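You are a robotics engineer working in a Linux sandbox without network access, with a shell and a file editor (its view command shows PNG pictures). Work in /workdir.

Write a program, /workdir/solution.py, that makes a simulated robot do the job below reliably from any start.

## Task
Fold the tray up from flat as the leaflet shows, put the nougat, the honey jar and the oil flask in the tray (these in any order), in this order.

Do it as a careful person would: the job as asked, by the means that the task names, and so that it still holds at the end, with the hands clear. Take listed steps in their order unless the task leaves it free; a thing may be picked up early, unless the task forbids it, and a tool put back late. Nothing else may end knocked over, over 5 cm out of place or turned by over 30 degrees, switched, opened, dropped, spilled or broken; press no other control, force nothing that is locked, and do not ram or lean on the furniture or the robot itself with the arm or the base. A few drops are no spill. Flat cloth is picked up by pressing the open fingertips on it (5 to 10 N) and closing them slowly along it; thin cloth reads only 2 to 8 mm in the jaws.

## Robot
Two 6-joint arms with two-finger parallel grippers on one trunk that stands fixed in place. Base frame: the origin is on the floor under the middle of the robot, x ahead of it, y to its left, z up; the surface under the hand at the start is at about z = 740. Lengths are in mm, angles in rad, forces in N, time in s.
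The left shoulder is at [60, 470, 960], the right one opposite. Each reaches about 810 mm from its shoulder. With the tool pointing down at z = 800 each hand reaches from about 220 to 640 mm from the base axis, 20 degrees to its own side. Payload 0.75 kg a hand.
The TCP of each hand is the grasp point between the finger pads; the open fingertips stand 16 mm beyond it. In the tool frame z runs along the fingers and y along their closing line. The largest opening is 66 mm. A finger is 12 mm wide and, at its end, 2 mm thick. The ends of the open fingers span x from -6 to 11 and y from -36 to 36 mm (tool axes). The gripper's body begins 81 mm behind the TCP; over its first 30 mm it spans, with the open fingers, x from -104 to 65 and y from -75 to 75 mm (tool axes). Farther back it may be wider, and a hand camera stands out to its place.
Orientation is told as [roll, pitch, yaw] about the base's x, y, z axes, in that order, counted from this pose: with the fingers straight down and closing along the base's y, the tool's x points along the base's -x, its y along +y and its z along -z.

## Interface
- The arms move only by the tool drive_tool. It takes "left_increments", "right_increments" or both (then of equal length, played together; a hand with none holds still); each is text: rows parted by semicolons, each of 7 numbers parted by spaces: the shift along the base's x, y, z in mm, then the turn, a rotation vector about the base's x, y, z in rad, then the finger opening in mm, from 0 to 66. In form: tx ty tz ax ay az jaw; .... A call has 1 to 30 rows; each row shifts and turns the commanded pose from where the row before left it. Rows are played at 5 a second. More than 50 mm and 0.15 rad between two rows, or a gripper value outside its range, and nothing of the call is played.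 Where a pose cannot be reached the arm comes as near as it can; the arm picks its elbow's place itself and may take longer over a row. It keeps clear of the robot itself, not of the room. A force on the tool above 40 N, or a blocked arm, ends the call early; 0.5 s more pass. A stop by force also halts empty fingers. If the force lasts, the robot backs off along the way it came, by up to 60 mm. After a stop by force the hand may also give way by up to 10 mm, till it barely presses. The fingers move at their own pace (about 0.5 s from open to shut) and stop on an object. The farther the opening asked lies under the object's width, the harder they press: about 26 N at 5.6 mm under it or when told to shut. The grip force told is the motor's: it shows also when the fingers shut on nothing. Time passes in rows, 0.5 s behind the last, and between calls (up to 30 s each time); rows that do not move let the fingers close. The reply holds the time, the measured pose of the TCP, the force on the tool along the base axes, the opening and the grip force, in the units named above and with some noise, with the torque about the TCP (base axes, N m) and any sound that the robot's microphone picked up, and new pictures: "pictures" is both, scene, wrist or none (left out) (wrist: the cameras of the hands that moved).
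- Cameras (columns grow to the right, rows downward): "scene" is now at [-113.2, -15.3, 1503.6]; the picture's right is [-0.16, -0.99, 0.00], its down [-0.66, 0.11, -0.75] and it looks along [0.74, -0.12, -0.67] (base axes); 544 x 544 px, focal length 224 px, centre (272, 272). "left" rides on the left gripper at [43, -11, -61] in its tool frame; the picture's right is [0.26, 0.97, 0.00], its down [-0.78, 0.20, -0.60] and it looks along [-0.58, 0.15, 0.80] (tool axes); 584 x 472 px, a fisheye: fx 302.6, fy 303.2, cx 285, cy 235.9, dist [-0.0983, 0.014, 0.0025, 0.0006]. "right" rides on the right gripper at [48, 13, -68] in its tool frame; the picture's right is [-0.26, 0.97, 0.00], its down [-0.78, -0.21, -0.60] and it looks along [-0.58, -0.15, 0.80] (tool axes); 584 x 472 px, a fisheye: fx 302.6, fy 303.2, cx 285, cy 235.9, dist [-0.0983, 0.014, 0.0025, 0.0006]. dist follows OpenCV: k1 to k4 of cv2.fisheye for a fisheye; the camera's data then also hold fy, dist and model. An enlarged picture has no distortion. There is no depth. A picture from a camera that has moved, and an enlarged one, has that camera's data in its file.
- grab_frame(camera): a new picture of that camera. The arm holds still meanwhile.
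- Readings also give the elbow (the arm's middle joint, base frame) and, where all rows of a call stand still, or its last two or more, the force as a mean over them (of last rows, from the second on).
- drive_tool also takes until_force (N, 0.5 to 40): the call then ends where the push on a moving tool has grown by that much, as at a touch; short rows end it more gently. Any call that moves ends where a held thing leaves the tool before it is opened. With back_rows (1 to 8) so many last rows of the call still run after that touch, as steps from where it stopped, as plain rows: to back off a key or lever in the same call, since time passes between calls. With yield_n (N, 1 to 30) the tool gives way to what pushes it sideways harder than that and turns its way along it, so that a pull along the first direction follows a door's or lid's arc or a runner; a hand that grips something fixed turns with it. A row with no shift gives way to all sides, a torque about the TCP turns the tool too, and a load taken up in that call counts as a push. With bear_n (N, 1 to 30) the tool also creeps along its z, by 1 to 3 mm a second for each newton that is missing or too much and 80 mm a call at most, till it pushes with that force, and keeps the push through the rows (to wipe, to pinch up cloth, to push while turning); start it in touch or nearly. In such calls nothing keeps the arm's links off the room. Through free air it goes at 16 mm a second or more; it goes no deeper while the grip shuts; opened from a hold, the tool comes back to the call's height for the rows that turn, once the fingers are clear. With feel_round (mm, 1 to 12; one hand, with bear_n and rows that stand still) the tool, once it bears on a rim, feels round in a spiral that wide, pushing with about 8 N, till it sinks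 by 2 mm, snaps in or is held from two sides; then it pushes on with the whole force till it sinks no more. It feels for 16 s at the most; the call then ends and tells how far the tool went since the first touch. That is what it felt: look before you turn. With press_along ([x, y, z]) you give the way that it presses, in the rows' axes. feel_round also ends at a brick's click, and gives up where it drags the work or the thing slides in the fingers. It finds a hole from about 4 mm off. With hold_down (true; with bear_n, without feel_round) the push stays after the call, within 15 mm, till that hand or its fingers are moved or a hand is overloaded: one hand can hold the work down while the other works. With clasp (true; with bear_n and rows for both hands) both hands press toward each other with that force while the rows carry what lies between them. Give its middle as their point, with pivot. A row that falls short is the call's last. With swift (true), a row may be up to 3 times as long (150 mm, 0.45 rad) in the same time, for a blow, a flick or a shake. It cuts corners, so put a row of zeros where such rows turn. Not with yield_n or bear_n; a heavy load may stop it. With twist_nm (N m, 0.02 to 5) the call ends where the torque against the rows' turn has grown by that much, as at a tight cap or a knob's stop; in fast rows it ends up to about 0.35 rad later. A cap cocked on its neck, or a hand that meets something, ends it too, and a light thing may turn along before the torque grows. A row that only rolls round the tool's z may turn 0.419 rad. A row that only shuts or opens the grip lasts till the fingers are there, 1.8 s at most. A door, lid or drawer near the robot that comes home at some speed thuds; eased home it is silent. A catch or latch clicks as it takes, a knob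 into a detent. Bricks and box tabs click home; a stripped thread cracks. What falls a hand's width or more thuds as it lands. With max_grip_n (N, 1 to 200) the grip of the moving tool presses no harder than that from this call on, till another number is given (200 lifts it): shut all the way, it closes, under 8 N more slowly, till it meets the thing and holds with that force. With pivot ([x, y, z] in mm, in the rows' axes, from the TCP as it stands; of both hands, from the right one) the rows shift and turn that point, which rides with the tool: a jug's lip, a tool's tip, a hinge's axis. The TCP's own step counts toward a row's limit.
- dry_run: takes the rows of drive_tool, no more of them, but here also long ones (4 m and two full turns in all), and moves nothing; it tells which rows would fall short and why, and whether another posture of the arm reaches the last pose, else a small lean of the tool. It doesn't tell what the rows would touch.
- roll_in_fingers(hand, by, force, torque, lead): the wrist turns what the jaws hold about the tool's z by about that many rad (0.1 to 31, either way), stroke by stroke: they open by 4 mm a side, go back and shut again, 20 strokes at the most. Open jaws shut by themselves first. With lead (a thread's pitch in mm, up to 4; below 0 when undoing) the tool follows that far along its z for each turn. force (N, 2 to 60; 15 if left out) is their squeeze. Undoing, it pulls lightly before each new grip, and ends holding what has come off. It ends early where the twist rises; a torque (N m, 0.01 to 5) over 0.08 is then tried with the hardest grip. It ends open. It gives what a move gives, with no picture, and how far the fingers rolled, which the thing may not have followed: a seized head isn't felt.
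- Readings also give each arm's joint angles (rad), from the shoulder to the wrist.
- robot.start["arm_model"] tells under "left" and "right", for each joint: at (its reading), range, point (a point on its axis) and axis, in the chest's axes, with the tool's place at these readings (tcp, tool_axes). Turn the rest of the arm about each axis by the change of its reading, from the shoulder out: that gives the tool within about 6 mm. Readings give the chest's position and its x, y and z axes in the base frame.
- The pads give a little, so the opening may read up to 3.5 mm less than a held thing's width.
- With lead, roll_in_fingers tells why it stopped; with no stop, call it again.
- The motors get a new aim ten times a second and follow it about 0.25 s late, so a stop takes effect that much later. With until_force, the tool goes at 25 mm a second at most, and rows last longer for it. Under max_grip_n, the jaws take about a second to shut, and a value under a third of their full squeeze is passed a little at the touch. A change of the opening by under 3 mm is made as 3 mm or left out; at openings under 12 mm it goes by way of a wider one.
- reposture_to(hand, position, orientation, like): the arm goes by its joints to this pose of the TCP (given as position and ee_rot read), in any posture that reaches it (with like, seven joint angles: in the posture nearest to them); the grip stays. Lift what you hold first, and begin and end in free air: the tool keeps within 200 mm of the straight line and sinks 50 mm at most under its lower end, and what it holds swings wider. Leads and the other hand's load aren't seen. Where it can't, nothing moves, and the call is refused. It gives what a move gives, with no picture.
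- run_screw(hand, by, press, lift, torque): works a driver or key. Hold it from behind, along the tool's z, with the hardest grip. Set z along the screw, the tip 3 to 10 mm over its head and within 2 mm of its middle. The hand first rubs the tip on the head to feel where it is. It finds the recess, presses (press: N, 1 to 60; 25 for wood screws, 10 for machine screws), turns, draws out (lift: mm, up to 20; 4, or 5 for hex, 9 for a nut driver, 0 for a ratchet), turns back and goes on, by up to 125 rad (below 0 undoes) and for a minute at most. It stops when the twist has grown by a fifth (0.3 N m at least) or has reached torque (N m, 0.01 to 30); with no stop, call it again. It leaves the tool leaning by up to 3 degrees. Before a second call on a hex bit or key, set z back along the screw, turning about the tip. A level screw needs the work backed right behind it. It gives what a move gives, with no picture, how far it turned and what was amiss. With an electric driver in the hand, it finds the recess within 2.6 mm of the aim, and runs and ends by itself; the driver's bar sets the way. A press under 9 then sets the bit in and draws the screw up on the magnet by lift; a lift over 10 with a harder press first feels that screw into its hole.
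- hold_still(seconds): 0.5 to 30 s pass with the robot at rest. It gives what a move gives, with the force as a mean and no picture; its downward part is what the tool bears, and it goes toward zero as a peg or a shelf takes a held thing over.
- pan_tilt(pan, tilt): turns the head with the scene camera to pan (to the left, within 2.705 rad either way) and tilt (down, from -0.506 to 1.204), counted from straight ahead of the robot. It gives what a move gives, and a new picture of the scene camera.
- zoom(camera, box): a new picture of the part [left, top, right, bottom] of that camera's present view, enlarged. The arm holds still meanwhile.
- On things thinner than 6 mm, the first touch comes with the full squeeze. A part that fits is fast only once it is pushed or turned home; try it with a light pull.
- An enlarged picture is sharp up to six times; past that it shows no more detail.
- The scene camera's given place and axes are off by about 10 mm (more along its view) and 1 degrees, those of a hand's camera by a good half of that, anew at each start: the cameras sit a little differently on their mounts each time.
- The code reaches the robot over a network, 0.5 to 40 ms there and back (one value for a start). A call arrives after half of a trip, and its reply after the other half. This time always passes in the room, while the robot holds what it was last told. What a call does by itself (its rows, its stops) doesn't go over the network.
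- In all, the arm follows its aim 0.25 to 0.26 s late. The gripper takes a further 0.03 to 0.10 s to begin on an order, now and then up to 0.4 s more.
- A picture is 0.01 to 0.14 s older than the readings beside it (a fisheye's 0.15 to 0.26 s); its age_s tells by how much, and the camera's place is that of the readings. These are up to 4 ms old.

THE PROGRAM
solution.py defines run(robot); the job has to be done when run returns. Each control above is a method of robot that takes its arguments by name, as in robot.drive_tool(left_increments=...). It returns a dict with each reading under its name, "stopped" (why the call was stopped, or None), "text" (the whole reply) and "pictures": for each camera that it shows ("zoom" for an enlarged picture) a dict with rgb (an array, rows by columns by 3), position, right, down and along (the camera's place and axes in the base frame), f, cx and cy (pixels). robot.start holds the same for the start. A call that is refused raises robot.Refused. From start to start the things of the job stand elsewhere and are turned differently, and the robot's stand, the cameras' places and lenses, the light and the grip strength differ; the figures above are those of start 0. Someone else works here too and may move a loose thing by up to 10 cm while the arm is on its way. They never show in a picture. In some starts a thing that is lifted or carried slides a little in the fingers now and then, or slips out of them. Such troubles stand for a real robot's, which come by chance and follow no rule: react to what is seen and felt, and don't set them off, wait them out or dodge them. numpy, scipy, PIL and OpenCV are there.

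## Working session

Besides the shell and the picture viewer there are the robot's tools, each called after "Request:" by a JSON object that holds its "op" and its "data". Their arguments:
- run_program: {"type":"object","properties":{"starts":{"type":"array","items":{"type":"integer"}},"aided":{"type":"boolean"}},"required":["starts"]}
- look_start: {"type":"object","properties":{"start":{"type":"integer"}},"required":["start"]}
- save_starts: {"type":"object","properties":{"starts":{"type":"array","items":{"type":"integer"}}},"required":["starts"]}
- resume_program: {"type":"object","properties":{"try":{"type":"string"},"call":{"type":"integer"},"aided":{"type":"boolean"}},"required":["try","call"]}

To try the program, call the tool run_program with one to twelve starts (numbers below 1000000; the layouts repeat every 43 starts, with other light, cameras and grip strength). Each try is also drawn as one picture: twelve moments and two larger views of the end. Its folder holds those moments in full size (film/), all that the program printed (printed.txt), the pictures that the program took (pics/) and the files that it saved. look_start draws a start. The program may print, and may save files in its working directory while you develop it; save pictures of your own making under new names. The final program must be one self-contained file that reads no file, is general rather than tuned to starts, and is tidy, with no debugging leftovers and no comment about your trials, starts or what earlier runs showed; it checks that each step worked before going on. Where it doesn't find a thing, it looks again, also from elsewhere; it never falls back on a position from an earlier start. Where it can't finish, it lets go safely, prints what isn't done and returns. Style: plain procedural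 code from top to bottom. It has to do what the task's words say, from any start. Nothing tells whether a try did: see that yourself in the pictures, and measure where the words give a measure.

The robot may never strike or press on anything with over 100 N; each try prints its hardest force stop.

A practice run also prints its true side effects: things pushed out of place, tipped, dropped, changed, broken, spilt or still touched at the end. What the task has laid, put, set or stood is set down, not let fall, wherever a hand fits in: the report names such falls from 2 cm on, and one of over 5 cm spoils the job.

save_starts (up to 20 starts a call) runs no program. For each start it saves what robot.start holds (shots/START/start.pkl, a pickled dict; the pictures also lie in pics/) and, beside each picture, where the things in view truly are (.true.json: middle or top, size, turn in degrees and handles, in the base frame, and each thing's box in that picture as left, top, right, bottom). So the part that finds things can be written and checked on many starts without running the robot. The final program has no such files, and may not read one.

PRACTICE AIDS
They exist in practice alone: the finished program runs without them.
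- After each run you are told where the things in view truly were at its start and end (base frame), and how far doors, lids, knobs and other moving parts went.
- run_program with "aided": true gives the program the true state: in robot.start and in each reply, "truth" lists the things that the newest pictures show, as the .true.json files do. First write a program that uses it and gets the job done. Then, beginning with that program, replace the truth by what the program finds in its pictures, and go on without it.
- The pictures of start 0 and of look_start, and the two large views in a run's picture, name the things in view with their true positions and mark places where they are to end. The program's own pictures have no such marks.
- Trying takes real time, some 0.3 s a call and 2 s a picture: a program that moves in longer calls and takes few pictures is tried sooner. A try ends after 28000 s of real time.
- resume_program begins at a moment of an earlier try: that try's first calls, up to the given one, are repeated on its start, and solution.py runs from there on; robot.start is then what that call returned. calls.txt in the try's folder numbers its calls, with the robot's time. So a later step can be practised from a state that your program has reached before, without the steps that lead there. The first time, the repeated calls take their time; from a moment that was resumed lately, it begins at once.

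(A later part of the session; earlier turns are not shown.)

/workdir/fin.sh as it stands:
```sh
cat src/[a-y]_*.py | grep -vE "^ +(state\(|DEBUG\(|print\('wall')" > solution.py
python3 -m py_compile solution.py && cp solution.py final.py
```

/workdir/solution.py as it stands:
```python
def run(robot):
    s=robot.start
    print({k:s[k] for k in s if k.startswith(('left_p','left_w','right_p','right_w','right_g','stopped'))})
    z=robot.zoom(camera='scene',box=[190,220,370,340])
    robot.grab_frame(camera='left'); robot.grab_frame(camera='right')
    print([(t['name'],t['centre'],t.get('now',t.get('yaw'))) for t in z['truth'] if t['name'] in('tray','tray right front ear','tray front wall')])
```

```bash
cd /workdir && P=runs/083_start32/pics && ls $P | grep png | sed -n 43,56p | tr '\n' ' '; sed -n '266,346p' runs/083_start32/calls.txt | awk '{printf "%s:%s:%s ", $1,$2,substr($4,1,1)}'
```

```text
196_left.png 198_right.png 201_left.png 203_right.png 261_right.png 269_right.png 298_right.png 301_left.png 303_right.png 352_right.png 359_right.png 379_right.png 389_left.png 410_left.png 266:320.7:g 267:321.9:d 268:323.0:d 269:323.8:d 270:324.9:d 271:325.6:d 272:326.4:d 273:327.7:d 274:328.4:d 275:329.2:d 276:330.8:d 277:331.6:d 278:333.3:d 279:334.5:d 280:335.2:d 281:336.6:d 282:337.3:d 283:338.0:d 284:339.2:d 285:345.7:d 286:347.2:d 287:348.1:d 288:349.2:d 289:350.8:d 290:351.9:d 291:352.7:d 292:353.4:d 293:354.7:d 294:355.5:d 295:356.4:d 296:358.1:d 297:359.8:d 298:360.8:d 299:361.7:d 300:363.1:d 301:364.6:d 302:366.1:d 303:367.5:d 304:372.1:h 305:373.5:d 306:374.4:d 307:375.6:d 308:377.5:d 309:379.3:d 310:381.5:d 311:382.6:h 312:382.6:g 313:385.3:d 314:387.4:d 315:388.2:d 316:388.9:d 317:389.9:h 318:390.0:g 319:391.6:d 320:392.5:d 321:393.2:d 322:394.4:d 323:395.3:d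 324:396.7:d 325:398.0:d 326:399.2:d 327:400.3:d 328:401.4:d 329:402.4:d 330:403.1:d 331:409.7:h 332:412.0:d 333:413.6:d 334:415.5:d 335:417.6:d 336:418.7:h 337:418.7:g 338:421.5:d 339:425.7:d 340:427.2:d 341:428.8:d 342:429.5:d 343:430.3:d 344:432.9:d 345:433.9:h 346:434.0:g 
```

```bash
cd /workdir && sh fin.sh && cmp solution.py old/final_083.py && echo same && python3 tmp/lint.py && wc solution.py src/*
```

```text
same
unused global run
unused in match score
undefined set()
  1687   9824  75619 solution.py
   127    544   4452 src/a_geometry.py
   303   1978  15023 src/b_estimate.py
   246   1368  10591 src/c_arms.py
   114    642   5267 src/d_survey.py
   125    936   7263 src/e_items.py
   212   1169   9149 src/f_walls.py
   255   1431  10771 src/g_ends.py
   283   1683  12961 src/h_carry.py
    46    160   1437 src/i_run.py
  3398  19735 152533 total
```

```bash
cd /workdir && cat src/a_geometry.py src/b_estimate.py
```

```text
"""Fold a roll-end card tray from its flat blank and stand the nougat, the honey jar and the oil flask in it.

Lengths are in mm. The tray's frame has u along its length (to the robot's left), v across it (toward the robot)
and z up from the table. One running estimate holds the arms' joint offsets, the cameras' mounts, the tray's place
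and the angles of its twelve creases; every look at the tray's outline refines it.
"""
import re
from types import SimpleNamespace

import cv2
import numpy as np
from scipy.spatial.transform import Rotation

LEFT, RIGHT = "left", "right"
HANDS = (LEFT, RIGHT)
SIDE = {LEFT: 1, RIGHT: -1}
OTHER = {LEFT: RIGHT, RIGHT: LEFT}
TABLE_Z = 740.0
TABLE = (np.array([0, 0, TABLE_Z]), np.eye(3))
DOWN = np.diag([-1.0, 1.0, -1.0])
OPEN = 66.0
TIP = np.array([2.5, 0.0, 16.0])
CORNER = np.array([7.65, 0.0, 16.0])

S = SimpleNamespace()


class Trouble(Exception):
    """A step did not work and could not be put right."""


# ---------------------------------------------------------------- geometry

def spin(vector):
    angle = np.linalg.norm(vector)
    x, y, z = np.asarray(vector, float) / (angle + 1e-12)
    k = np.array([[0, -z, y], [z, 0, -x], [-y, x, 0]])
    return np.eye(3) + np.sin(angle) * k + (1 - np.cos(angle)) * k @ k


def spin_of(matrix):
    return Rotation.from_matrix(matrix).as_rotvec()


def about(axis, degrees):
    return spin(np.eye(3)[axis] * np.radians(degrees))


def orthonormal(matrix):
    u, _, v = np.linalg.svd(matrix)
    return u @ v


def unit(vector):
    vector = np.asarray(vector, float)
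    return vector / (np.linalg.norm(vector, axis=-1, keepdims=True) + 1e-9)


def project(picture, points, place, axes):
    q = (np.asarray(points, float) - place) @ axes
    if picture.get("model") == "fisheye":
        r = np.hypot(q[..., 0], q[..., 1]) + 1e-9
        angle = np.minimum(np.arctan2(r, q[..., 2]), 2.0)
        scale = angle * np.polyval([*picture["dist"][::-1], 1], angle ** 2) / r
    else:
        scale = 1 / np.maximum(q[..., 2], 1e-3)
    return np.stack([picture["cx"] + picture["f"] * scale * q[..., 0],
                     picture["cy"] + picture.get("fy", picture["f"]) * scale * q[..., 1]], -1)


def sample(image, pixels):
    pixels = np.asarray(pixels, np.float32)
    return cv2.remap(image, pixels[..., 0], pixels[..., 1], cv2.INTER_LINEAR, borderMode=cv2.BORDER_CONSTANT)


def stated_camera(picture):
    axes = np.array([picture["right"], picture["down"], picture["along"]], float).T
    return np.array(picture["position"], float), orthonormal(axes)


# ---------------------------------------------------------------- the arms' kinematics

JOINTS = [0, 1, 3, 4, 5, 6]


def arm_model(hand):
    told, chest = S.reply["arm_model"][hand], np.array([0, 0, 960.0])
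    return SimpleNamespace(at=np.array(told["at"])[JOINTS], points=np.array(told["point"])[JOINTS] + chest,
                           axes=unit(np.array(told["axis"])[JOINTS]), limits=np.array(told["range"])[JOINTS],
                           tcp=np.array(told["tcp"]) + chest, tool=orthonormal(np.array(told["tool_axes"]).T))


def forward(hand, q):
    """The tool's place, its axes and its Jacobian at the joint angles q."""
    arm = S.arm[hand]
    turn, shift, points, axes = np.eye(3), np.zeros(3), [], []
    for point, axis, angle in zip(arm.points, arm.axes, q - arm.at):
        points.append(turn @ point + shift)
        axes.append(turn @ axis)
        step = spin(axis * angle)
        shift, turn = shift + turn @ (point - step @ point), turn @ step
    place = turn @ arm.tcp + shift
    return place, turn @ arm.tool, np.vstack([np.cross(axes, place - np.array(points)).T, np.transpose(axes)])


def inverse(hand, place, axes, q):
    weight = np.array([1, 1, 1, 200, 200, 200.0])
    for _ in range(30):
        p, r, jacobian = forward(hand, q)
        error = np.r_[place - p, spin_of(axes @ r.T)] * weight
        if np.linalg.norm(error) < 0.01:
            break
        jacobian = jacobian * weight[:, None]
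        step = np.linalg.solve(jacobian.T @ jacobian + np.eye(6), jacobian.T @ error)
        q = q + step * min(1, 0.4 / (abs(step).max() + 1e-12))
    return q


def read_pose(hand):
    turn = Rotation.from_euler("xyz", S.reply[hand + "_ee_rot"]).as_matrix()
    return np.array(S.reply[hand + "_position"], float), turn @ DOWN


def read_joints(hand):
    return inverse(hand, *read_pose(hand), np.array(S.reply[hand + "_joint angles"])[JOINTS])


# ---------------------------------------------------------------- the card

CARD = 3.0
HALF_LENGTH, HALF_WIDTH, WALL_HEIGHT, EAR_ROOT = 118.2, 66.5, 53.2, 114.9
WALL = {1: 0, -1: 1}
EAR = {(1, 1): 2, (1, -1): 3, (-1, 1): 4, (-1, -1): 5}
END = {1: 6, -1: 9}
BASE = 12


def blank_panels():
    """For each panel its outline in the flat, its parent, a point on its crease and the crease's axis."""
    panels = []
    for side in WALL:
        outline = [(-EAR_ROOT, 66.5), (EAR_ROOT, 66.5), (EAR_ROOT, 119.7), (-EAR_ROOT, 119.7)]
        panels.append((np.array(outline) * [1, side], BASE, (0, HALF_WIDTH * side, 1.5), (side, 0, 0)))
    for end, side in EAR:
        outline = [(EAR_ROOT, 69.3), (173, 69.3), (176.5, 73), (176.5, 101), (152, 114.5), (EAR_ROOT, 117.5)]
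        panels.append((np.array(outline) * [end, side], WALL[side], (EAR_ROOT * end, 0, 1.5), (0, -end, 0)))
    for end, first in END.items():
        strips = ((HALF_LENGTH, 171.4, 68, 68), (171.4, 178.1, 64, 64), (178.1, 229, 63.8, 61))
        for (near, far, a, b), parent in zip(strips, (BASE, first, first + 1)):
            outline = [(near, -a), (far, -b), (far, b), (near, a)]
            panels.append((np.array(outline) * [end, 1], parent, (near * end, 0, 1.5), (0, -end, 0)))
    corners = np.array([(-1, -1), (1, -1), (1, 1), (-1, 1)]) * [HALF_LENGTH, HALF_WIDTH]
    return panels + [(corners, BASE, (0, 0, 0), (0, 0, 0))]


def rim_points(panels):
    """Points along all panels' edges: their panel, their place in the flat and their outward normal."""
    owners, points, normals = [], [], []
    for index, (outline, *_) in enumerate(panels):
        for a, b in zip(outline, np.roll(outline, -1, 0)):
            normal = unit([a[1] - b[1], b[0] - a[0], 0])
            normal *= np.sign(normal[:2] @ (a - outline.mean(0)))
            count = max(1, int(np.linalg.norm(b - a) / 5))
            for p in a + np.outer(np.arange(count) + 0.5, b - a) / count:
                if not (abs(p[0]) > 228.9 and 20 < abs(p[1]) < 50):
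                    owners.append(index)
                    points.append([*p, 0])
                    normals.append(normal)
    return np.array(owners), np.array(points), np.array(normals)


PANELS = blank_panels()
RIM = rim_points(PANELS)


def panel_frames(angles):
    turns, shifts = np.tile(np.eye(3), (13, 1, 1)), np.zeros((13, 3))
    for index, (_, parent, crease, axis) in enumerate(PANELS[:BASE]):
        fold = spin(np.radians(angles[index]) * np.array(axis))
        turns[index] = turns[parent] @ fold
        shifts[index] = shifts[parent] + turns[parent] @ (crease - fold @ crease)
    return turns, shifts


def folded(frames, owners, points):
    return np.einsum("nij,nj->ni", frames[0][owners], points) + frames[1][owners]


def card_mask(picture, place, axes, angles, scale=2):
    """Where a camera at this pose in the tray's frame would see the card's faces."""
    mask = np.zeros(np.array(picture["rgb"].shape[:2]) * scale, np.uint8)
    share = np.linspace(0, 1, 10, endpoint=False)[None, :, None]
    for (outline, *_), turn, shift in zip(PANELS, *panel_frames(angles)):
        flat = (outline[:, None] * (1 - share) + np.roll(outline, -1, 0)[:, None] * share).reshape(-1, 2)
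        face = CARD * ((place - shift) @ turn[:, 2] > CARD / 2)
        pixels = project(picture, np.c_[flat, np.full(len(flat), face)] @ turn.T + shift, place, axes)
        cv2.fillPoly(mask, [np.round(((np.clip(pixels, -3000, 3000) + 0.5) * scale - 0.5) * 8).astype(np.int32)],
                     1, shift=3)
    return mask


def silhouette(picture, place, axes, angles):
    """The rim points that should show against the table: panel, place in the flat, pixel, outward normal."""
    frames = panel_frames(angles)
    owners, points, normals = RIM
    faces = ((place - frames[1]) * frames[0][:, :, 2]).sum(1) > CARD / 2
    points = points + np.outer(faces[owners], [0, 0, CARD])
    pixels, along, beyond = (project(picture, folded(frames, owners, points + step), place, axes)
                             for step in (0, np.cross(normals, [0, 0, 1.0]), normals))
    outward = unit((along - pixels)[:, ::-1] * [-1, 1])
    outward *= np.sign(((beyond - pixels) * outward).sum(1))[:, None]
    probes = pixels[:, None] + outward[:, None] * np.array([-4, -2, 2, 5, 9])[:, None]
    covered = sample(card_mask(picture, place, axes, angles), probes * 2 + 0.5)
    keep = (covered == [1, 1, 0, 0, 0]).all(1) & (pixels > 4).all(1)
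    keep &= (pixels < np.array(picture["rgb"].shape[1::-1]) - 4).all(1)
    return owners[keep], points[keep], pixels[keep], outward[keep]


def card_edges(image, pixels, outward, reach):
    """How far along each normal pale card gives way to brown wood, and whether it does."""
    steps = np.arange(-reach - 4, reach + 4.1, 0.5)
    colours = sample(image, pixels[:, None] + outward[:, None] * steps[:, None])
    inside, outside = colours[:, :-16], colours[:, 16:]
    fall = colours[:, 6:-10, 2] - colours[:, 10:-6, 2]
    fits = (outside[..., 0] > 1.45 * outside[..., 2]) & (outside[..., 0] > 25)
    fits &= (inside[..., 2] > 0.6 * inside[..., 0]) & (inside[..., 2] > 1.6 * outside[..., 2])
    rows, best = np.arange(len(pixels)), (fall * fits).argmax(1)
    found = ((fall * fits)[rows, best] > 12) & (best > 0) & (best < fall.shape[1] - 1)
    before, peak, after = (fall[rows, np.clip(best + k, 0, fall.shape[1] - 1)] for k in (-1, 0, 1))
    fine = np.clip((before - after) / np.minimum(before - 2 * peak + after, -1e-3) / 2, -1, 1)
    return steps[8:-8][best] + fine / 2, found


def fit_card(picture, place, axes, angles, spread, change, widest):
    """Refine 18 corrections to the camera's pose in the tray's frame and to the creases' angles on the card's outline.

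    Gives the corrections, their covariance and the panels of the edge points that agree.
    """
    image = cv2.GaussianBlur(picture["rgb"].astype(np.float32), (0, 0), 0.8)
    nudges = np.diag([0.1] * 3 + [1e-3] * 3 + [0.1] * 12)
    prior, reach = np.linalg.inv(spread), None

    def across(c):
        seen = project(picture, folded(panel_frames(angles + c[6:]), owners, points),
                       place + c[:3], spin(c[3:6]) @ axes)
        return ((seen - pixels) * outward).sum(1)

    for _ in range(12):
        owners, points, pixels, outward = silhouette(picture, place + change[:3], spin(change[3:6]) @ axes,
                                                     angles + change[6:])
        if len(owners) < 10:
            break
        slopes = np.stack([across(change + nudge) / nudge.sum() for nudge in nudges], 1)
        doubt = 3 * np.sqrt(((slopes @ spread) * slopes).sum(1)) + 3
        last = reach == 3
        reach = max(3, int(min(doubt.max(), widest) if reach is None else reach * 0.65))
        offsets, found = card_edges(image, pixels, outward, reach)
        found &= abs(offsets) < doubt + 3
        width, start = max(0.7, reach / 4), change
        for _ in range(4):
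            misses = slopes @ (change - start) - offsets
            weights = found / (1 + (misses / width) ** 2) / (2 * width) ** 2
            posterior = np.linalg.inv(prior + slopes.T @ (slopes * weights[:, None]))
            change = change - posterior @ (slopes.T @ (weights * misses) + prior @ change)
        if last:
            return change, posterior, owners[found & (abs(misses) < 1.5)]
    return np.zeros(18), spread, np.zeros(0, int)


# ---------------------------------------------------------------- the running estimate

OFFSETS = {LEFT: slice(0, 6), RIGHT: slice(12, 18)}
MOUNT = {LEFT: slice(6, 12), RIGHT: slice(18, 24), "scene": slice(24, 30)}
TRAY, ANGLES = slice(30, 33), slice(33, 45)
MOUNT_BIAS = np.array([-0.3, 0.0, 0.6])


def start_estimate():
    arm = [0.02, 0.015, 0.015, 0.05, 0.04, 0.05] + [8.0] * 3 + [0.01] * 3
    S.x = np.zeros(45)
    S.cov = np.diag(np.square(arm + arm + [10.0] * 3 + [0.02] * 3 + [20, 20, 0.1] + [0.1] * 12))
    S.mount, S.blue = {}, dict.fromkeys(MOUNT, 1.0)
    for hand in HANDS:
        (place, axes), (tcp, tool) = stated_camera(S.reply["pictures"][hand]), read_pose(hand)
        S.mount[hand] = (tool.T @ (place - tcp), tool.T @ axes)


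def assume(indices, values, doubt):
    """Forget what is known of these entries of the estimate and take these values for them."""
    indices = np.arange(len(S.x))[indices]
    S.x[indices] = values
    S.cov[indices], S.cov[:, indices] = 0, 0
    S.cov[indices, indices] = np.square(doubt)


def crease(index):
    return ANGLES.start + index


def tray_may_have_moved(shift=3.0, turn=0.02):
    S.cov[TRAY, TRAY] += np.diag([shift, shift, turn]) ** 2


def tray_frame(tray=None):
    along, left, yaw = S.x[TRAY] if tray is None else tray
    return np.array([along, left, TABLE_Z]), spin([0, 0, yaw])


def in_tray(places, tray=None):
    """Places on the table as u and v."""
    origin, turn = tray_frame(tray)
    return (np.asarray(places)[..., :2] - origin[:2]) @ turn[:2, :2]


def camera_pose(picture, x=None):
    x = S.x if x is None else x
    name = picture["camera"]
    mount = x[MOUNT[name]]
    if name == "scene":
        place, axes = stated_camera(picture)
        return place + mount[:3], spin(mount[3:]) @ axes
    tcp, tool, _ = forward(name, picture["joints"] + x[OFFSETS[name]])
    lens = TIP + spin(mount[3:]) @ (S.mount[name][0] + mount[:3] - TIP)
    return tcp + tool @ lens, tool @ spin(mount[3:]) @ S.mount[name][1]


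def camera_over_tray(picture, x=None, tray=None):
    (place, axes), (origin, turn) = camera_pose(picture, x), tray_frame(tray)
    return turn.T @ (place - origin), turn.T @ axes


def learn_from(picture, seen_at=None):
    """Update the estimate from the card's outline; gives the panels of the edge points that agree."""
    place, axes = camera_over_tray(picture)

    def moved(x, tray):
        p, a = camera_over_tray(picture, x, tray)
        return np.r_[p - place, spin_of(a @ axes.T), x[ANGLES] - S.x[ANGLES]]

    slopes = np.stack([moved(x, x[TRAY]) for x in S.x + np.eye(len(S.x)) * 1e-4], 1) / 1e-4
    spread = slopes @ S.cov @ slopes.T + np.diag(np.square([0.5] * 3 + [0.003] * 3 + [0.1] * 12))
    change, posterior, agreeing = fit_card(picture, place, axes, S.x[ANGLES], spread, moved(S.x, seen_at),
                                           48 if seen_at is None else 16)
    DEBUG('learn', picture['camera'], len(agreeing), change.round(1)[:3], np.degrees(change[3:6]).round(1), change[6:].round(0))
    if len(agreeing) >= 20:
        gain = S.cov @ slopes.T @ np.linalg.inv(spread)
        S.x, S.cov = S.x + gain @ change, S.cov - gain @ (spread - posterior) @ gain.T
    return agreeing


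def balanced(picture, camera):
    """A picture with its camera's name, and with that camera's colour cast taken out."""
    return dict(picture, camera=camera, rgb=picture["rgb"] * np.float32([1, 1, S.blue[camera]]))


def learn_cast(picture):
    """Scale a camera's blue so that the flat blank has the same hue in all cameras."""
    points = [(u, v, CARD) for u in range(-200, 201, 10) for v in range(-40, 41, 10)]
    red, _, blue = sample(picture["rgb"], project(picture, points, *camera_over_tray(picture))[None])[0].T
    lit = red > 0.6 * red.max()
    S.blue[picture["camera"]] *= np.clip(0.82 / np.median(blue[lit] / red[lit]), 0.7, 1.4)
    DEBUG('cast', S.blue)


def card_or_wood(rgb):
    """For each pixel 1 where it shows pale card, -1 where it shows wood, and 0 elsewhere."""
    red, _, blue = cv2.GaussianBlur(rgb.astype(np.float32), (0, 0), 1).transpose(2, 0, 1)
    pale = blue > 0.62 * red
    pale &= red > 0.42 * np.percentile(red, 98)
    return pale * 1.0 - ((red > 1.7 * blue) & (red > 25))


def recognise(picture, first, shapes, doubt):
    """Take that one of several shapes of the creases from the first on which covers card best and leaves wood bare."""
    signs, (place, axes) = card_or_wood(picture["rgb"]), camera_over_tray(picture)
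    angles, scores = S.x[ANGLES].copy(), []
    shapes = np.array(shapes, float).reshape(len(shapes), -1)
    indices = first + np.arange(shapes.shape[1])
    for shape in shapes:
        angles[indices] = shape
        scores.append((signs * card_mask(picture, place, axes, angles, 1)).sum())
    scores[0] += 250
    DEBUG('recognise', first, np.round(np.array(scores) - scores[0]))
    assume(crease(indices), shapes[np.argmax(scores)], doubt)
    learn_from(picture)
    return S.x[crease(indices)]


def fingertip_outline():
    """Points on the open fingertips' outline in the tool's frame, their tangents and a point inside each finger."""
    rows = []
    for side in (1, -1):
        inner = np.array([-2.65, side * 33.5, 16])
        for start, tangent, lengths in ((inner, [-0.31, side * 0.08, -1], np.arange(2, 26, 2.0)),
                                        (inner, [1.0, 0, 0], np.arange(1.5, 9, 0.8)),
                                        (inner + [10.3, side * 1.8, 0], [0.2, side * 0.46, -1], np.arange(2, 26, 2.0))):
            rows += [(start + length * np.array(tangent), tangent, [2.5, side * 36, 4]) for length in lengths]
    return np.array(rows).transpose(1, 0, 2)


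def learn_mount(picture):
    """Find a hand camera's place on its gripper from the dark open fingertips against the card."""
    hand = picture["camera"]
    place, axes = S.mount[hand]
    points, tangents, inside = fingertip_outline()
    image = cv2.GaussianBlur(np.log(picture["rgb"][..., 0].astype(np.float32) + 10), (0, 0), 0.7)
    pixels = project(picture, points, place, axes)
    outward = unit((project(picture, points + tangents / 2, place, axes) - pixels)[:, ::-1] * [-1, 1])
    outward *= np.sign(((pixels - project(picture, inside, place, axes)) * outward).sum(1))[:, None]
    grid = np.stack(np.meshgrid(*[np.arange(-21, 21.1, 1.4)] * 3), -1).reshape(-1, 3)
    tried = project(picture, points[None, ::2] - grid[:, None], place, axes)
    contrast = sample(image, tried + 2.5 * outward[::2]) - sample(image, tried - 2.5 * outward[::2])
    shift = grid[np.clip(contrast, -0.3, 0.5).sum(1).argmax()]
    for reach in (5, 3, 2):
        pixels, steps = project(picture, points, place + shift, axes), np.arange(-reach - 1, reach + 1.1, 0.25)
        light = np.exp(sample(image, pixels[:, None] + outward[:, None] * steps[:, None]))
        rise = light[:, 8:] - light[:, :-8]
        offsets = steps[4:-4][rise.argmax(1)]
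        found = (rise.max(1) > 10) & (abs(offsets) < reach)
        slopes = np.stack([((project(picture, points, place + shift + nudge, axes) - pixels) * outward).sum(1) / 0.1
                           for nudge in np.eye(3) * 0.1], 1)
        change = np.zeros(3)
        for _ in range(4):
            weights = found / (1 + (slopes @ change - offsets) ** 2)
            change = np.linalg.solve(slopes.T @ (slopes * weights[:, None]) + np.eye(3), slopes.T @ (weights * offsets))
        shift = shift + change
    if (found & (abs(slopes @ change - offsets) < 1)).sum() < 30:
        return False
    assume(np.arange(3) + MOUNT[hand].start, shift + MOUNT_BIAS, 0.6)
    return True
```

```bash
cd /workdir && cat src/c_arms.py src/d_survey.py src/f_walls.py
```

```text
# ---------------------------------------------------------------- moving the arms

DEADBAND = np.array([2.2, 11.0, 6.8, 2.7, 3.2, 2.5]) / 1000
STIFFNESS = np.array([78, 275, 255, 65, 160, 40.0]) * 1000
NO_FORCE = np.zeros(3)
TIPS = {LEFT: TIP, RIGHT: TIP}


def start_arms():
    """An arm's order is the joint angles it is to reach, plus what it takes to beat friction and to press."""
    S.carrying, S.clicks = None, 0
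    S.arm = {hand: arm_model(hand) for hand in HANDS}
    S.order = {hand: SimpleNamespace(q=read_joints(hand), slack=np.zeros(6), load=np.zeros(6), extra=np.zeros(6),
                                     force=NO_FORCE, trim=NO_FORCE, jaw=OPEN) for hand in HANDS}


def settle(hand, free=False):
    """Take the place where the arm has come to rest for its aim."""
    order, q = S.order[hand], read_joints(hand)
    beyond = order.q + order.slack + order.load + order.extra - q
    order.q, order.slack, order.extra = q, np.clip(beyond, -DEADBAND, DEADBAND), np.zeros(6)
    order.load, order.force = (np.zeros(6), NO_FORCE) if free else (beyond - order.slack, order.force)


def insist(hand):
    """Keep up the push with which the arm has come to rest, so that its next move makes good what it fell short."""
    order, q = S.order[hand], read_joints(hand)
    order.q, order.extra = q, order.extra + order.q - q


def pose_at(hand, q, point=TIP, frame=None):
    origin, turn = frame or tray_frame()
    place, axes, _ = forward(hand, q + S.x[OFFSETS[hand]])
    return turn.T @ (place + axes @ point - origin), turn.T @ axes


def where(hand, point=TIP, frame=None):
    return pose_at(hand, read_joints(hand), point, frame)


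def aimed(hand, point=TIP, frame=None):
    return pose_at(hand, S.order[hand].q, point, frame)


def reaches(hand, at, axes, point=TIP, frame=None, bend=-2):
    """Whether the arm takes this pose with room to spare in all its joints, and its wrist bent by so much at least."""
    (origin, turn), arm = frame or tray_frame(), S.arm[hand]
    place = origin + turn @ (at - axes @ point)
    q = inverse(hand, place, turn @ axes, arm.at)
    margins = np.minimum(q - arm.limits[:, 0], arm.limits[:, 1] - q) - [0.3, 0.1, 0.1, 0.5, 0.2, 0.3]
    return np.linalg.norm(forward(hand, q)[0] - place) < 1 and margins.min() > 0 and q[2] > 0.6 and q[4] > bend


def within_reach(hand, at, axes):
    """A goal in the air over the tray, drawn toward the hand's shoulder as far as need be."""
    (origin, turn), at = tray_frame(), np.array(at, float)
    shoulder = turn.T @ (S.arm[hand].points[1] - origin)
    for _ in range(20):
        if reaches(hand, at, axes) and (origin + turn @ at)[0] < 520:
            break
        at += 15 * unit((shoulder - at) * [1, 1, 0])
    return goal(at, axes, OPEN)


def goal(at=None, axes=None, jaw=None, force=None, rows=1):
    return SimpleNamespace(at=at, axes=axes, jaw=jaw, force=force, rows=rows)


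def joint_path(hand, goals, point, step, frame):
    """For each row on the way through these goals: the joint angles, the opening and the force to press with."""
    origin, turn = frame or tray_frame()
    order, offsets, path = S.order[hand], S.x[OFFSETS[hand]], []
    (at, axes), jaw, force, q = aimed(hand, point, frame), order.jaw, turn.T @ order.force, order.q
    for target in goals:
        shift = np.zeros(3) if target.at is None else target.at - at
        twist = np.zeros(3) if target.axes is None else spin_of(target.axes @ axes.T)
        gain = np.zeros(3) if target.force is None else target.force - force
        jaw = jaw if target.jaw is None else float(np.clip(target.jaw, 0, OPEN))
        count = int(max(target.rows, np.ceil(np.linalg.norm(shift) / step), np.ceil(np.linalg.norm(twist) / 0.09)))
        for _ in range(count):
            at, axes, force = at + shift / count, spin(twist / count) @ axes, force + gain / count
            q = inverse(hand, origin + turn @ (at - axes @ point), turn @ axes, q + offsets) - offsets
            path.append((q, jaw, turn @ force))
    return path


def increments(hand, path, point):
    order, rows = S.order[hand], []
    place, axes, _ = forward(hand, order.q + order.slack + order.load + order.extra)
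    for q, jaw, force in path:
        _, tool, jacobian = forward(hand, q)
        order.slack = np.clip(order.slack + 12 * (q - order.q), -DEADBAND, DEADBAND)
        order.trim = order.trim * min(1, np.linalg.norm(force) / (np.linalg.norm(order.force) + 1e-6))
        push = force + order.trim
        order.load = jacobian.T @ np.r_[push, np.cross(tool @ point, push)] / STIFFNESS
        order.q, order.jaw, order.force = q, jaw, force
        order.extra = order.extra * (1 if np.linalg.norm(force) > 0.01 else 0.5)
        p, r, _ = forward(hand, q + order.slack + order.load + order.extra)
        rows.append(np.r_[p - place, spin_of(r @ axes.T), jaw])
        place, axes = p, r
    return np.array(rows)


def as_text(rows):
    return "; ".join(" ".join("%.5f" % value for value in row) for row in rows)


def play(paths, points, options):
    """Send the hands along their paths; tells how many steps were played before a stop, which slackens both hands."""
    rows = {hand: increments(hand, path, points[hand]) for hand, path in paths.items()}
    parts = np.max([np.linalg.norm(r[:, :6].reshape(-1, 2, 3), axis=2) / [45, 0.14] for r in rows.values()], (0, 2))
    parts = parts.astype(int) + 1
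    rows = {hand: np.repeat(np.c_[r[:, :6] / parts[:, None], r[:, 6]], parts, 0) for hand, r in rows.items()}
    for first in range(0, parts.sum(), 30):
        texts = {hand + "_increments": as_text(r[first:first + 30]) for hand, r in rows.items()}
        listen(S.robot.drive_tool(**texts, **options))
        if S.reply["stopped"]:
            for hand, order in S.order.items():
                order.q, order.slack, order.load, order.extra = read_joints(hand), *np.zeros((3, 6))
                order.force = NO_FORCE if hand in paths else order.force
            row = re.search(r"row (\d+)", S.reply["stopped"])
            return np.searchsorted(np.cumsum(parts), first + (int(row[1]) if row else 1))
    return len(parts)


def drive(ways, points, step, frame=None, **options):
    """Play the hands' goals together, past a stop for card that leaves the jaws; tells if nothing else stopped them."""
    paths = {hand: joint_path(hand, goals, points[hand], step, frame) for hand, goals in ways.items()}
    count, done = max(len(path) for path in paths.values()), 0
    for _ in range(4):
        done += play({hand: (path + path[-1:] * count)[done:count] for hand, path in paths.items()}, points, options)
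        S.stopped = S.reply["stopped"] or ""
        for hand in set(HANDS) - set(ways):
            if S.stopped and S.order[hand].force.any():
                play({hand: joint_path(hand, [goal(rows=2)], TIP, step, frame)}, TIPS, {})
        if S.carrying or "left the tool" not in S.stopped:
            break
    return not S.stopped


def listen(reply):
    S.reply = reply
    S.clicks += reply["text"].lower().count("click")


def wait(seconds=0.5):
    listen(S.robot.hold_still(seconds=seconds))


def work(hand, goals, point=TIP, step=6, frame=None, **options):
    """Move one hand that may be touching something."""
    return drive({hand: goals}, {hand: point}, step, frame, **options)


def travel(hand, goals, point=TIP, step=25, frame=None, **options):
    """Move one hand that ends in free air."""
    done = work(hand, goals, point, step, frame, **options)
    settle(hand, free=True)
    return done


def travel_both(ways, points, step=25, frame=None):
    done = drive(ways, points, step, frame)
    for hand in ways:
        settle(hand, free=True)
    return done


def arrive(hand, at, axes, point=TIP, within=1.5, frame=None):
    """Bring a free hand to a pose in as many corrections as it takes."""
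    for _ in range(4):
        travel(hand, [goal(at, axes)], point, 12, frame)
        if np.linalg.norm(where(hand, point, frame)[0] - at) < within or np.linalg.norm(felt(hand)) > 18:
            break


def feel(hand):
    """Trim the push of a hand that bears on the table by what it reads; tells whether it was about right."""
    order = S.order[hand]
    excess = felt(hand) + order.force
    sideways = excess[:2] * max(0, 1 - 6 / (np.linalg.norm(excess[:2]) + 1e-9))
    order.trim = np.clip(order.trim + np.clip(np.r_[0.5 * sideways, 0.8 * excess[2]], -7, 7), -25, 25)
    return abs(excess[2]) < 2.5 and np.linalg.norm(sideways) < 4


def bear(points, floor=-20):
    for _ in range(5):
        if all([feel(hand) for hand in points]) or any(where(hand)[0][2] < floor for hand in points):
            break
        drive({hand: [goal()] for hand in points}, points, 4)


def press(points, newtons, height=CARD):
    """Set the fingertips, which hover just above the card, down on it and bear on it."""
    drive({hand: [goal(np.r_[aimed(hand, point)[0][:2], height - 1], rows=2), goal(force=[0, 0, -0.3 * newtons])]
           for hand, point in points.items()}, points, 4)
    for hand in points:
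        settle(hand)
        S.order[hand].force, S.order[hand].trim = np.array([0, 0, -newtons]), np.array([0, 0, 0.7 * newtons])
    bear(points, height - 8 if height > CARD else -20)


def rise(hand, height, jaw=None, frame=None):
    settle(hand)
    at = aimed(hand, frame=frame)[0]
    travel(hand, [goal(force=NO_FORCE), goal(at + [0, 0, 6], rows=2),
                  goal(np.r_[at[:2], max(height, at[2] + 6)], jaw=jaw)], frame=frame)


def leaning(toward, degrees, yaw=0):
    """Tool axes in the tray's frame: closing along u, turned by yaw, its top leaning toward a direction."""
    return spin(np.cross([0, 0, 1], unit([*toward, 0])) * np.radians(degrees)) @ about(2, yaw - 90) @ DOWN


def pointing(yaw, lean):
    """Tool axes over the table whose fingers close level and slant from straight down toward a heading."""
    return about(2, yaw) @ about(1, -lean) @ DOWN


def fingertip(axes, toward, gap=OPEN):
    """The low corner of that fingertip which lies farther along a direction."""
    return CORNER + [0, np.sign(axes[:, 1] @ toward) * (gap / 2 + 0.5), 0]


def felt(hand):
    return np.array(S.reply[hand + "_wrist_force"])


def width(hand):
    return S.reply[hand + "_width"]


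def photograph(camera):
    wait()
    reply = S.robot.grab_frame(camera=camera)
    S.clicks += reply["text"].lower().count("click")
    picture = balanced(reply["pictures"][camera], camera)
    if camera in HANDS:
        picture["joints"] = read_joints(camera)
    return picture


def look(camera):
    return learn_from(photograph(camera))


# ---------------------------------------------------------------- surveying the table

CELL = 4.0
MAP_CORNER = np.array([100.0, -760.0])
MAP = np.dstack(np.mgrid[0:190, 0:381]) * CELL + MAP_CORNER
DECK_SHADOW = 245
BENCH = np.array([388.0, 0.0, np.pi / 2])
HIGH_LOOKS = ((150, 40, 160, 20, 90), (200, 0, 170, 0, 45), (150, 0, 160, 25, 0))
LOW_LOOKS = ((220, -60, 120, 0, 90), (200, 0, 90, 30, 0), (110, 0, 100, 25, 0), (90, 60, 110, 22, 90),
             (90, -60, 110, 22, 90))


def map_of(picture, image, height=0, cells=MAP):
    """What a picture's image shows at a height over each cell of the table."""
    points = np.dstack([cells, np.full(cells.shape[:2], TABLE_Z + height)])
    return sample(np.asarray(image, np.float32), project(picture, points, *camera_pose(picture)))


def on_map(image, points):
    return sample(image, ((np.atleast_2d(points)[:, :2] - MAP_CORNER) / CELL)[None, :, ::-1])[0]


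def stand_by(*hands):
    """Take these hands up, out of the head camera's view of the table."""
    travel_both({hand: [goal(np.r_[aimed(hand, frame=TABLE)[0][:2], max(200, aimed(hand, frame=TABLE)[0][2])]),
                        goal([330, 240 * SIDE[hand], 400], DOWN, OPEN)] for hand in hands}, TIPS, 35, TABLE)


def enlarged(xs, ys):
    """A head camera's picture of this part of the table."""
    corners = [(x, y, TABLE_Z + z) for x in xs for y in ys for z in (0, 130)]
    pixels = np.clip(project(S.head, corners, *stated_camera(S.head)), 0, S.head["rgb"].shape[1::-1])
    reply = S.robot.zoom(camera="scene", box=[int(value) for value in (*pixels.min(0), *pixels.max(0))])
    return balanced(reply["pictures"]["zoom"], "scene")


def tray_shadow(picture, place, shape):
    """The cells that the tray would hide from a camera, on a map of this shape with the tray's place in its middle."""
    (origin, turn), lens = tray_frame(place), camera_pose(picture)[0]
    mask = np.zeros(shape, np.uint8)
    for (outline, *_), fold, shift in zip(PANELS, *panel_frames(S.x[ANGLES])):
        rays = (np.c_[outline, np.full(len(outline), CARD)] @ fold.T + shift) @ turn.T + origin - lens
        cells = (lens + rays * (TABLE_Z - lens[2]) / rays[:, 2:] - origin)[:, :2] / CELL + np.array(shape) // 2
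        cv2.fillPoly(mask, [np.round(cells[:, ::-1] * 8).astype(np.int32)], 1, shift=3)
    return mask


def search_tray(picture, near, reach, yaws):
    """Find the tray, in its present shape, as pale card with wood all round; tells how well it fits, from -1 to 1."""
    signs = map_of(picture, card_or_wood(picture["rgb"])) * (MAP[..., 0] > DECK_SHADOW)
    allowed, fits = np.linalg.norm(MAP - near, axis=2) < reach, []
    for yaw in yaws:
        inside = tray_shadow(picture, [*near, yaw], (141, 141))
        ring = cv2.dilate(inside, np.ones((11, 11))) - inside
        kernel = (inside / inside.sum() - ring / ring.sum()) / 2
        score = np.where(allowed, cv2.filter2D(signs, -1, kernel, borderType=cv2.BORDER_CONSTANT), -1)
        fits.append((score.max(), *MAP.reshape(-1, 2)[score.argmax()], yaw))
    DEBUG('search', picture['camera'], np.round(max(fits), 2))
    return max(fits)[0], np.array(max(fits)[1:])


def find_blank():
    for xs, ys in (((200, 720), (-400, 400)), ((150, 800), (-700, 700))):
        picture = enlarged(xs, ys)
        fit, place = search_tray(picture, BENCH[:2], 350, np.radians(np.arange(0, 180, 3)))
        if fit > 0.35:
            assume(TRAY, place, [40, 40, 0.08])
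            if len(learn_from(picture, place)) >= 20:
                learn_cast(picture)
                return
        listen(S.robot.pan_tilt(pan=0, tilt=0.95))
        S.head = S.reply["pictures"]["scene"]
    raise Trouble("the flat tray is not to be seen")


def follow_tray():
    """See with the head camera whether the tray still lies where it was left."""
    x, y, yaw = S.x[TRAY]
    picture = enlarged((x - 150, x + 150), (y - 330, y + 330))
    fit, place = search_tray(picture, S.x[TRAY][:2], 130, yaw + np.radians(np.arange(-30, 31, 2)))
    if fit > 0.35 and (abs(place - S.x[TRAY]) > [10, 10, 0.07]).any():
        assume(TRAY, place, [10, 10, 0.05])
        learn_from(picture, place)


def look_for_tray(picture):
    """Learn from a picture in which the tray may lie some way from where it is expected."""
    _, place = search_tray(picture, S.x[TRAY][:2], 70, S.x[TRAY][2] + np.radians(np.arange(-10, 11, 2)))
    return learn_from(picture, place)


def learn_mounts():
    for hand, side in SIDE.items():
        for along in (120, 90, 60):
            travel(hand, [within_reach(hand, [along * side, 0, 160], leaning([side, 0], 15, -60 * side))])
            picture = photograph(hand)
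            if learn_mount(picture):
                break
        else:
            raise Trouble("a hand camera does not show its fingertips against the card")
        look_for_tray(picture)
        learn_cast(picture)
        stand_by(hand)


def calibrate(poses):
    """Look at the flat blank from several postures, which shows each arm's joint offsets."""
    for u, v, z, lean, yaw in poses:
        travel_both({hand: [within_reach(hand, [u * side, v, z], leaning([side, 0], lean, -yaw * side))]
                     for hand, side in SIDE.items()}, TIPS)
        for hand in HANDS:
            look(hand)


# ---------------------------------------------------------------- the blank and its long walls

CORNERS = {LEFT: CORNER, RIGHT: CORNER}
ACROSS = np.array([0.0, 1.0, 0.0])
FIRM = 25
TILT_NUDGES = (0, -0.6, 0.6, -1.2, 1.2, 0)


def stand_back(*hands):
    travel_both({hand: [goal([200 * SIDE[hand], 0, 200], leaning([SIDE[hand], 0], 15, -40 * SIDE[hand]))]
                 for hand in hands}, TIPS)


def slide_blank():
    """Draw the flat blank under two fingertips to where both arms reach all its sides."""
    across = 0 if abs(S.x[TRAY][0] - BENCH[0]) < 65 else 93 * np.sign(S.x[TRAY][0] - BENCH[0])
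    square = spin([0, 0, BENCH[2] - S.x[TRAY][2]])
    for height in (70, 12):
        travel_both({hand: [goal([145 * side, across, height], square @ leaning([side, 0], 15, -50 * side), 0)]
                     for hand, side in SIDE.items()}, CORNERS)
    press(CORNERS, 14)
    for _ in range(4):
        start = S.x[TRAY].copy()
        shift, turn = np.r_[(BENCH - start)[:2], 0], BENCH[2] - start[2]
        if np.linalg.norm(shift) < 8 and abs(turn) < 0.035:
            break
        shares, ways = np.linspace(0, 1, int(max(np.linalg.norm(shift), abs(turn) * 170) / 8) + 3), {}
        for hand in HANDS:
            settle(hand)
            arm = aimed(hand, CORNER, TABLE)[0] - [*start[:2], 0]
            track = [[*start[:2], 0] + shift * share + spin([0, 0, turn * share]) @ arm for share in shares]
            ways[hand] = [goal(b, force=4.5 * unit(b - a) + [0, 0, -9]) for a, b in zip(track, track[1:])]
            ways[hand].append(goal(force=[0, 0, -9]))
        before = [where(hand, CORNER, TABLE)[0][:2] for hand in HANDS]
        drive(ways, CORNERS, 20, TABLE)
        after = [where(hand, CORNER, TABLE)[0][:2] for hand in HANDS]
        turn = np.arctan2(*(after[0] - after[1])[::-1]) - np.arctan2(*(before[0] - before[1])[::-1])
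        middle = np.mean(after, 0) + spin([0, 0, turn])[:2, :2] @ (start[:2] - np.mean(before, 0))
        assume(TRAY, [*middle, start[2] + turn], [6, 6, 0.04])
        for hand in HANDS:
            look(hand)
    for hand in HANDS:
        rise(hand, 70)
    tray_may_have_moved()


def astride(hand, out, tilt=0, lean=22):
    """Tool axes that close along an outward direction of the tray, with their top tilted that way."""
    square = leaning([SIDE[hand], 0], lean, -90 * SIDE[hand]) if out[1] else leaning([1, 0], 0)
    return spin(np.cross([0, 0, 1], out) * np.radians(tilt)) @ square


def hold_down(hand, u, v, axes, newtons=FIRM):
    travel(hand, [goal([u, v, max(75, aimed(hand)[0][2])], axes, 0), goal([u, v, 14])], CORNER)
    press({hand: CORNER}, newtons)


def grip_force(hand):
    return S.reply[hand + "_gripper_force"]


def inner_tip(hand, out):
    return fingertip(astride(hand, out), -out, width(hand))


def nip(hand, out, edge, tilt):
    """Bear on the card with the inner fingertip and, with that one at rest, close the outer one on the card's edge."""
    inner = inner_tip(hand, out)
    press({hand: inner}, FIRM)
    settle(hand)
    at = aimed(hand, inner)[0]
    gap = edge - out @ at - 1
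    work(hand, [goal(at - out * (width(hand) - gap) / 2, jaw=gap - 1, rows=3), goal()], inner, max_grip_n=13)
    bear({hand: inner})
    work(hand, [goal(axes=astride(hand, out, 1), jaw=gap - 4.5, rows=3)], inner_tip(hand, out))
    bear({hand: inner_tip(hand, out)})
    work(hand, [goal(jaw=gap - 8, rows=3), goal(axes=astride(hand, out, tilt), rows=3)], inner_tip(hand, out))
    bear({hand: inner_tip(hand, out)})
    return grip_force(hand) > 3


def rock(tilts, out, by):
    """Tilt the nipping hands inward about their inner fingertips to bend the card up; tells if it stayed nipped."""
    for tilt in range(4, by + 1, 4):
        for hand in tilts:
            settle(hand)
            feel(hand)
        drive({hand: [goal(axes=astride(hand, out, first - tilt), jaw=46, force=[0, 0, -FIRM] - 2 * out, rows=2)]
               for hand, first in tilts.items()}, {hand: inner_tip(hand, out) for hand in tilts}, 6)
    wait(4)
    return min(grip_force(hand) for hand in tilts) > 3


def ease_off(*hands):
    """Stop pressing before the jaws open, or they would drag the card along."""
    for hand in hands:
        settle(hand)
    drive({hand: [goal(force=[0, 0, -2], rows=2)] for hand in hands}, TIPS, 6)
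    for hand in hands:
        if felt(hand)[2] > 12:
            travel(hand, [goal(aimed(hand)[0] + [0, 0, (felt(hand)[2] - 5) / 3], rows=2)])
    drive({hand: [goal(jaw=width(hand) + 4, force=NO_FORCE, rows=2)] for hand in hands}, TIPS, 6)


def let_go(*hands):
    ease_off(*hands)
    travel_both({hand: [goal(aimed(hand)[0] + [0, 0, 3], jaw=width(hand) + 25, rows=3)] for hand in hands}, TIPS)
    for hand in hands:
        rise(hand, 100)
    tray_may_have_moved(4)


def lean_on(hand, newtons):
    """Bear down on what the jaws hold."""
    settle(hand)
    S.order[hand].force, S.order[hand].trim = np.array([0.0, 0, -newtons]), np.array([0.0, 0, newtons])
    bear({hand: TIP})


def loosen_wall(side, nudge):
    """Bend a long wall up from flat, far enough for it to stay clear of the table.

    Each hand stands astride the wall, nips it between its edge and the base, and rocks it up. A nip on the flat edge
    lasts for a few degrees only, so the hands take turns until both have a finger well below the edge.
    """
    out, edge = np.array([0.0, side, 0]), HALF_WIDTH + WALL_HEIGHT
    axes = {LEFT: astride(LEFT, out, 3 + nudge), RIGHT: astride(RIGHT, out, 2 + nudge)}
    inner = {hand: fingertip(axes[hand], -out) for hand in HANDS}
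    at = {hand: np.array([75 * SIDE[hand], 57 * side, 0]) for hand in HANDS}
    travel_both({hand: [goal(at[hand] + [0, 0, 90], axes[hand], OPEN), goal(at[hand] + [0, 0, 35])]
                 for hand in HANDS}, inner)
    for hand in HANDS:
        look(hand)
    for hand in HANDS:
        arrive(hand, at[hand] + [0, 0, 9], axes[hand], inner[hand], 2)
    held = nip(LEFT, out, edge, -4) and nip(RIGHT, out, edge, 1)
    if held:
        ease_off(LEFT)
        work(RIGHT, [goal(axes=astride(RIGHT, out, -3), rows=2)], inner_tip(RIGHT, out))
        travel(LEFT, [goal(at[LEFT] + [0, 0, 8], jaw=OPEN, rows=2), goal(axes=astride(LEFT, out, 1.5 + nudge))],
               inner[LEFT])
        held = nip(LEFT, out, edge, 1) and rock({LEFT: 1, RIGHT: -3}, out, 24)
    let_go(LEFT, RIGHT)
    assume([crease(WALL[side])], 17, 5)
    state('loose %s' % held)
    return held


def behind_edge(angle, radius, depth=10):
    """Where a fingertip holds a flap at this angle, with depth of it below the edge: outward and up from the crease."""
    turn, slope = np.radians(angle), np.radians(max(angle, 85))
    edge = radius * np.array([np.cos(turn), np.sin(turn)]) + 1.5 * np.array([np.sin(turn), 1 - np.cos(turn)])
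    return edge - depth * np.array([np.cos(slope), np.sin(slope)])


def raise_wall(side, top):
    """Hook a loosened long wall with the right hand's outer finger and bend it far past upright, so that it stays."""
    out = np.array([0.0, side, 0])
    axes = astride(RIGHT, out, lean=28)
    outer = fingertip(axes, out, 52)

    def on_arc(angle, newtons, clear=0):
        reach, up = behind_edge(angle, WALL_HEIGHT, 10 if clear == 0 else 13)
        slope = np.radians(max(angle, 70))
        return goal(np.array([-30, side * (HALF_WIDTH + reach + clear), max(up, 5)]),
                    force=newtons * np.array([0, -side * np.sin(slope), np.cos(slope)]))

    travel(RIGHT, [goal([-75, 126 * side, 75], axes, 52)], outer)
    look(RIGHT)
    hold_down(LEFT, 20, -20 * side, astride(LEFT, out, lean=30))
    look(RIGHT)
    first = S.x[crease(WALL[side])]
    start = on_arc(first, 0, 8).at
    travel(RIGHT, [goal([*start[:2], 75]), goal(start + [0, 0, 8])], outer)
    arrive(RIGHT, start, axes, outer, 2)
    work(RIGHT, [on_arc(first, 3), on_arc(first + 3, 5)], outer)
    stages = (35, 50, 70, 90, 110, 122, 128, 134, 138, *range(140, 156, 2))
    for angle in [stage for stage in stages if first + 8 < stage <= top] + [top]:
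        drive({RIGHT: [on_arc(angle, 6)], LEFT: [goal(force=[0, 4 * side, -FIRM])]}, {RIGHT: outer, LEFT: CORNER}, 6)
        if np.linalg.norm(felt(RIGHT)) > 30 or S.stopped:
            break
        insist(RIGHT)
        feel(LEFT)
    wait(6)
    state('top',RIGHT,outer)
    drive({RIGHT: [on_arc(back, 0) for back in np.linspace(angle, 65, 9)], LEFT: [goal(force=[0, 0, -FIRM])]},
          {RIGHT: outer, LEFT: CORNER}, 12)
    rise(RIGHT, 90)
    rise(LEFT, 90)
    state('back',RIGHT,outer)


def view_end(hand):
    travel(hand, [goal([205 * SIDE[hand], 0, 125], astride(hand, ACROSS, lean=15), OPEN)])
    tray_may_have_moved()
    for index in WALL.values():
        S.cov[crease(index), crease(index)] += 4 ** 2
    return photograph(hand)


def fold_wall(side, top):
    angle = 0
    for nudge in TILT_NUDGES:
        if angle > 9 or loosen_wall(side, nudge):
            raise_wall(side, top)
        angle = recognise(view_end(RIGHT), WALL[side], [80, 0, 14, 28, 42, 56], 6)[0]
        print('wall', round(angle))
        if angle > 66:
            return
    raise Trouble("a long wall does not stand up")
```

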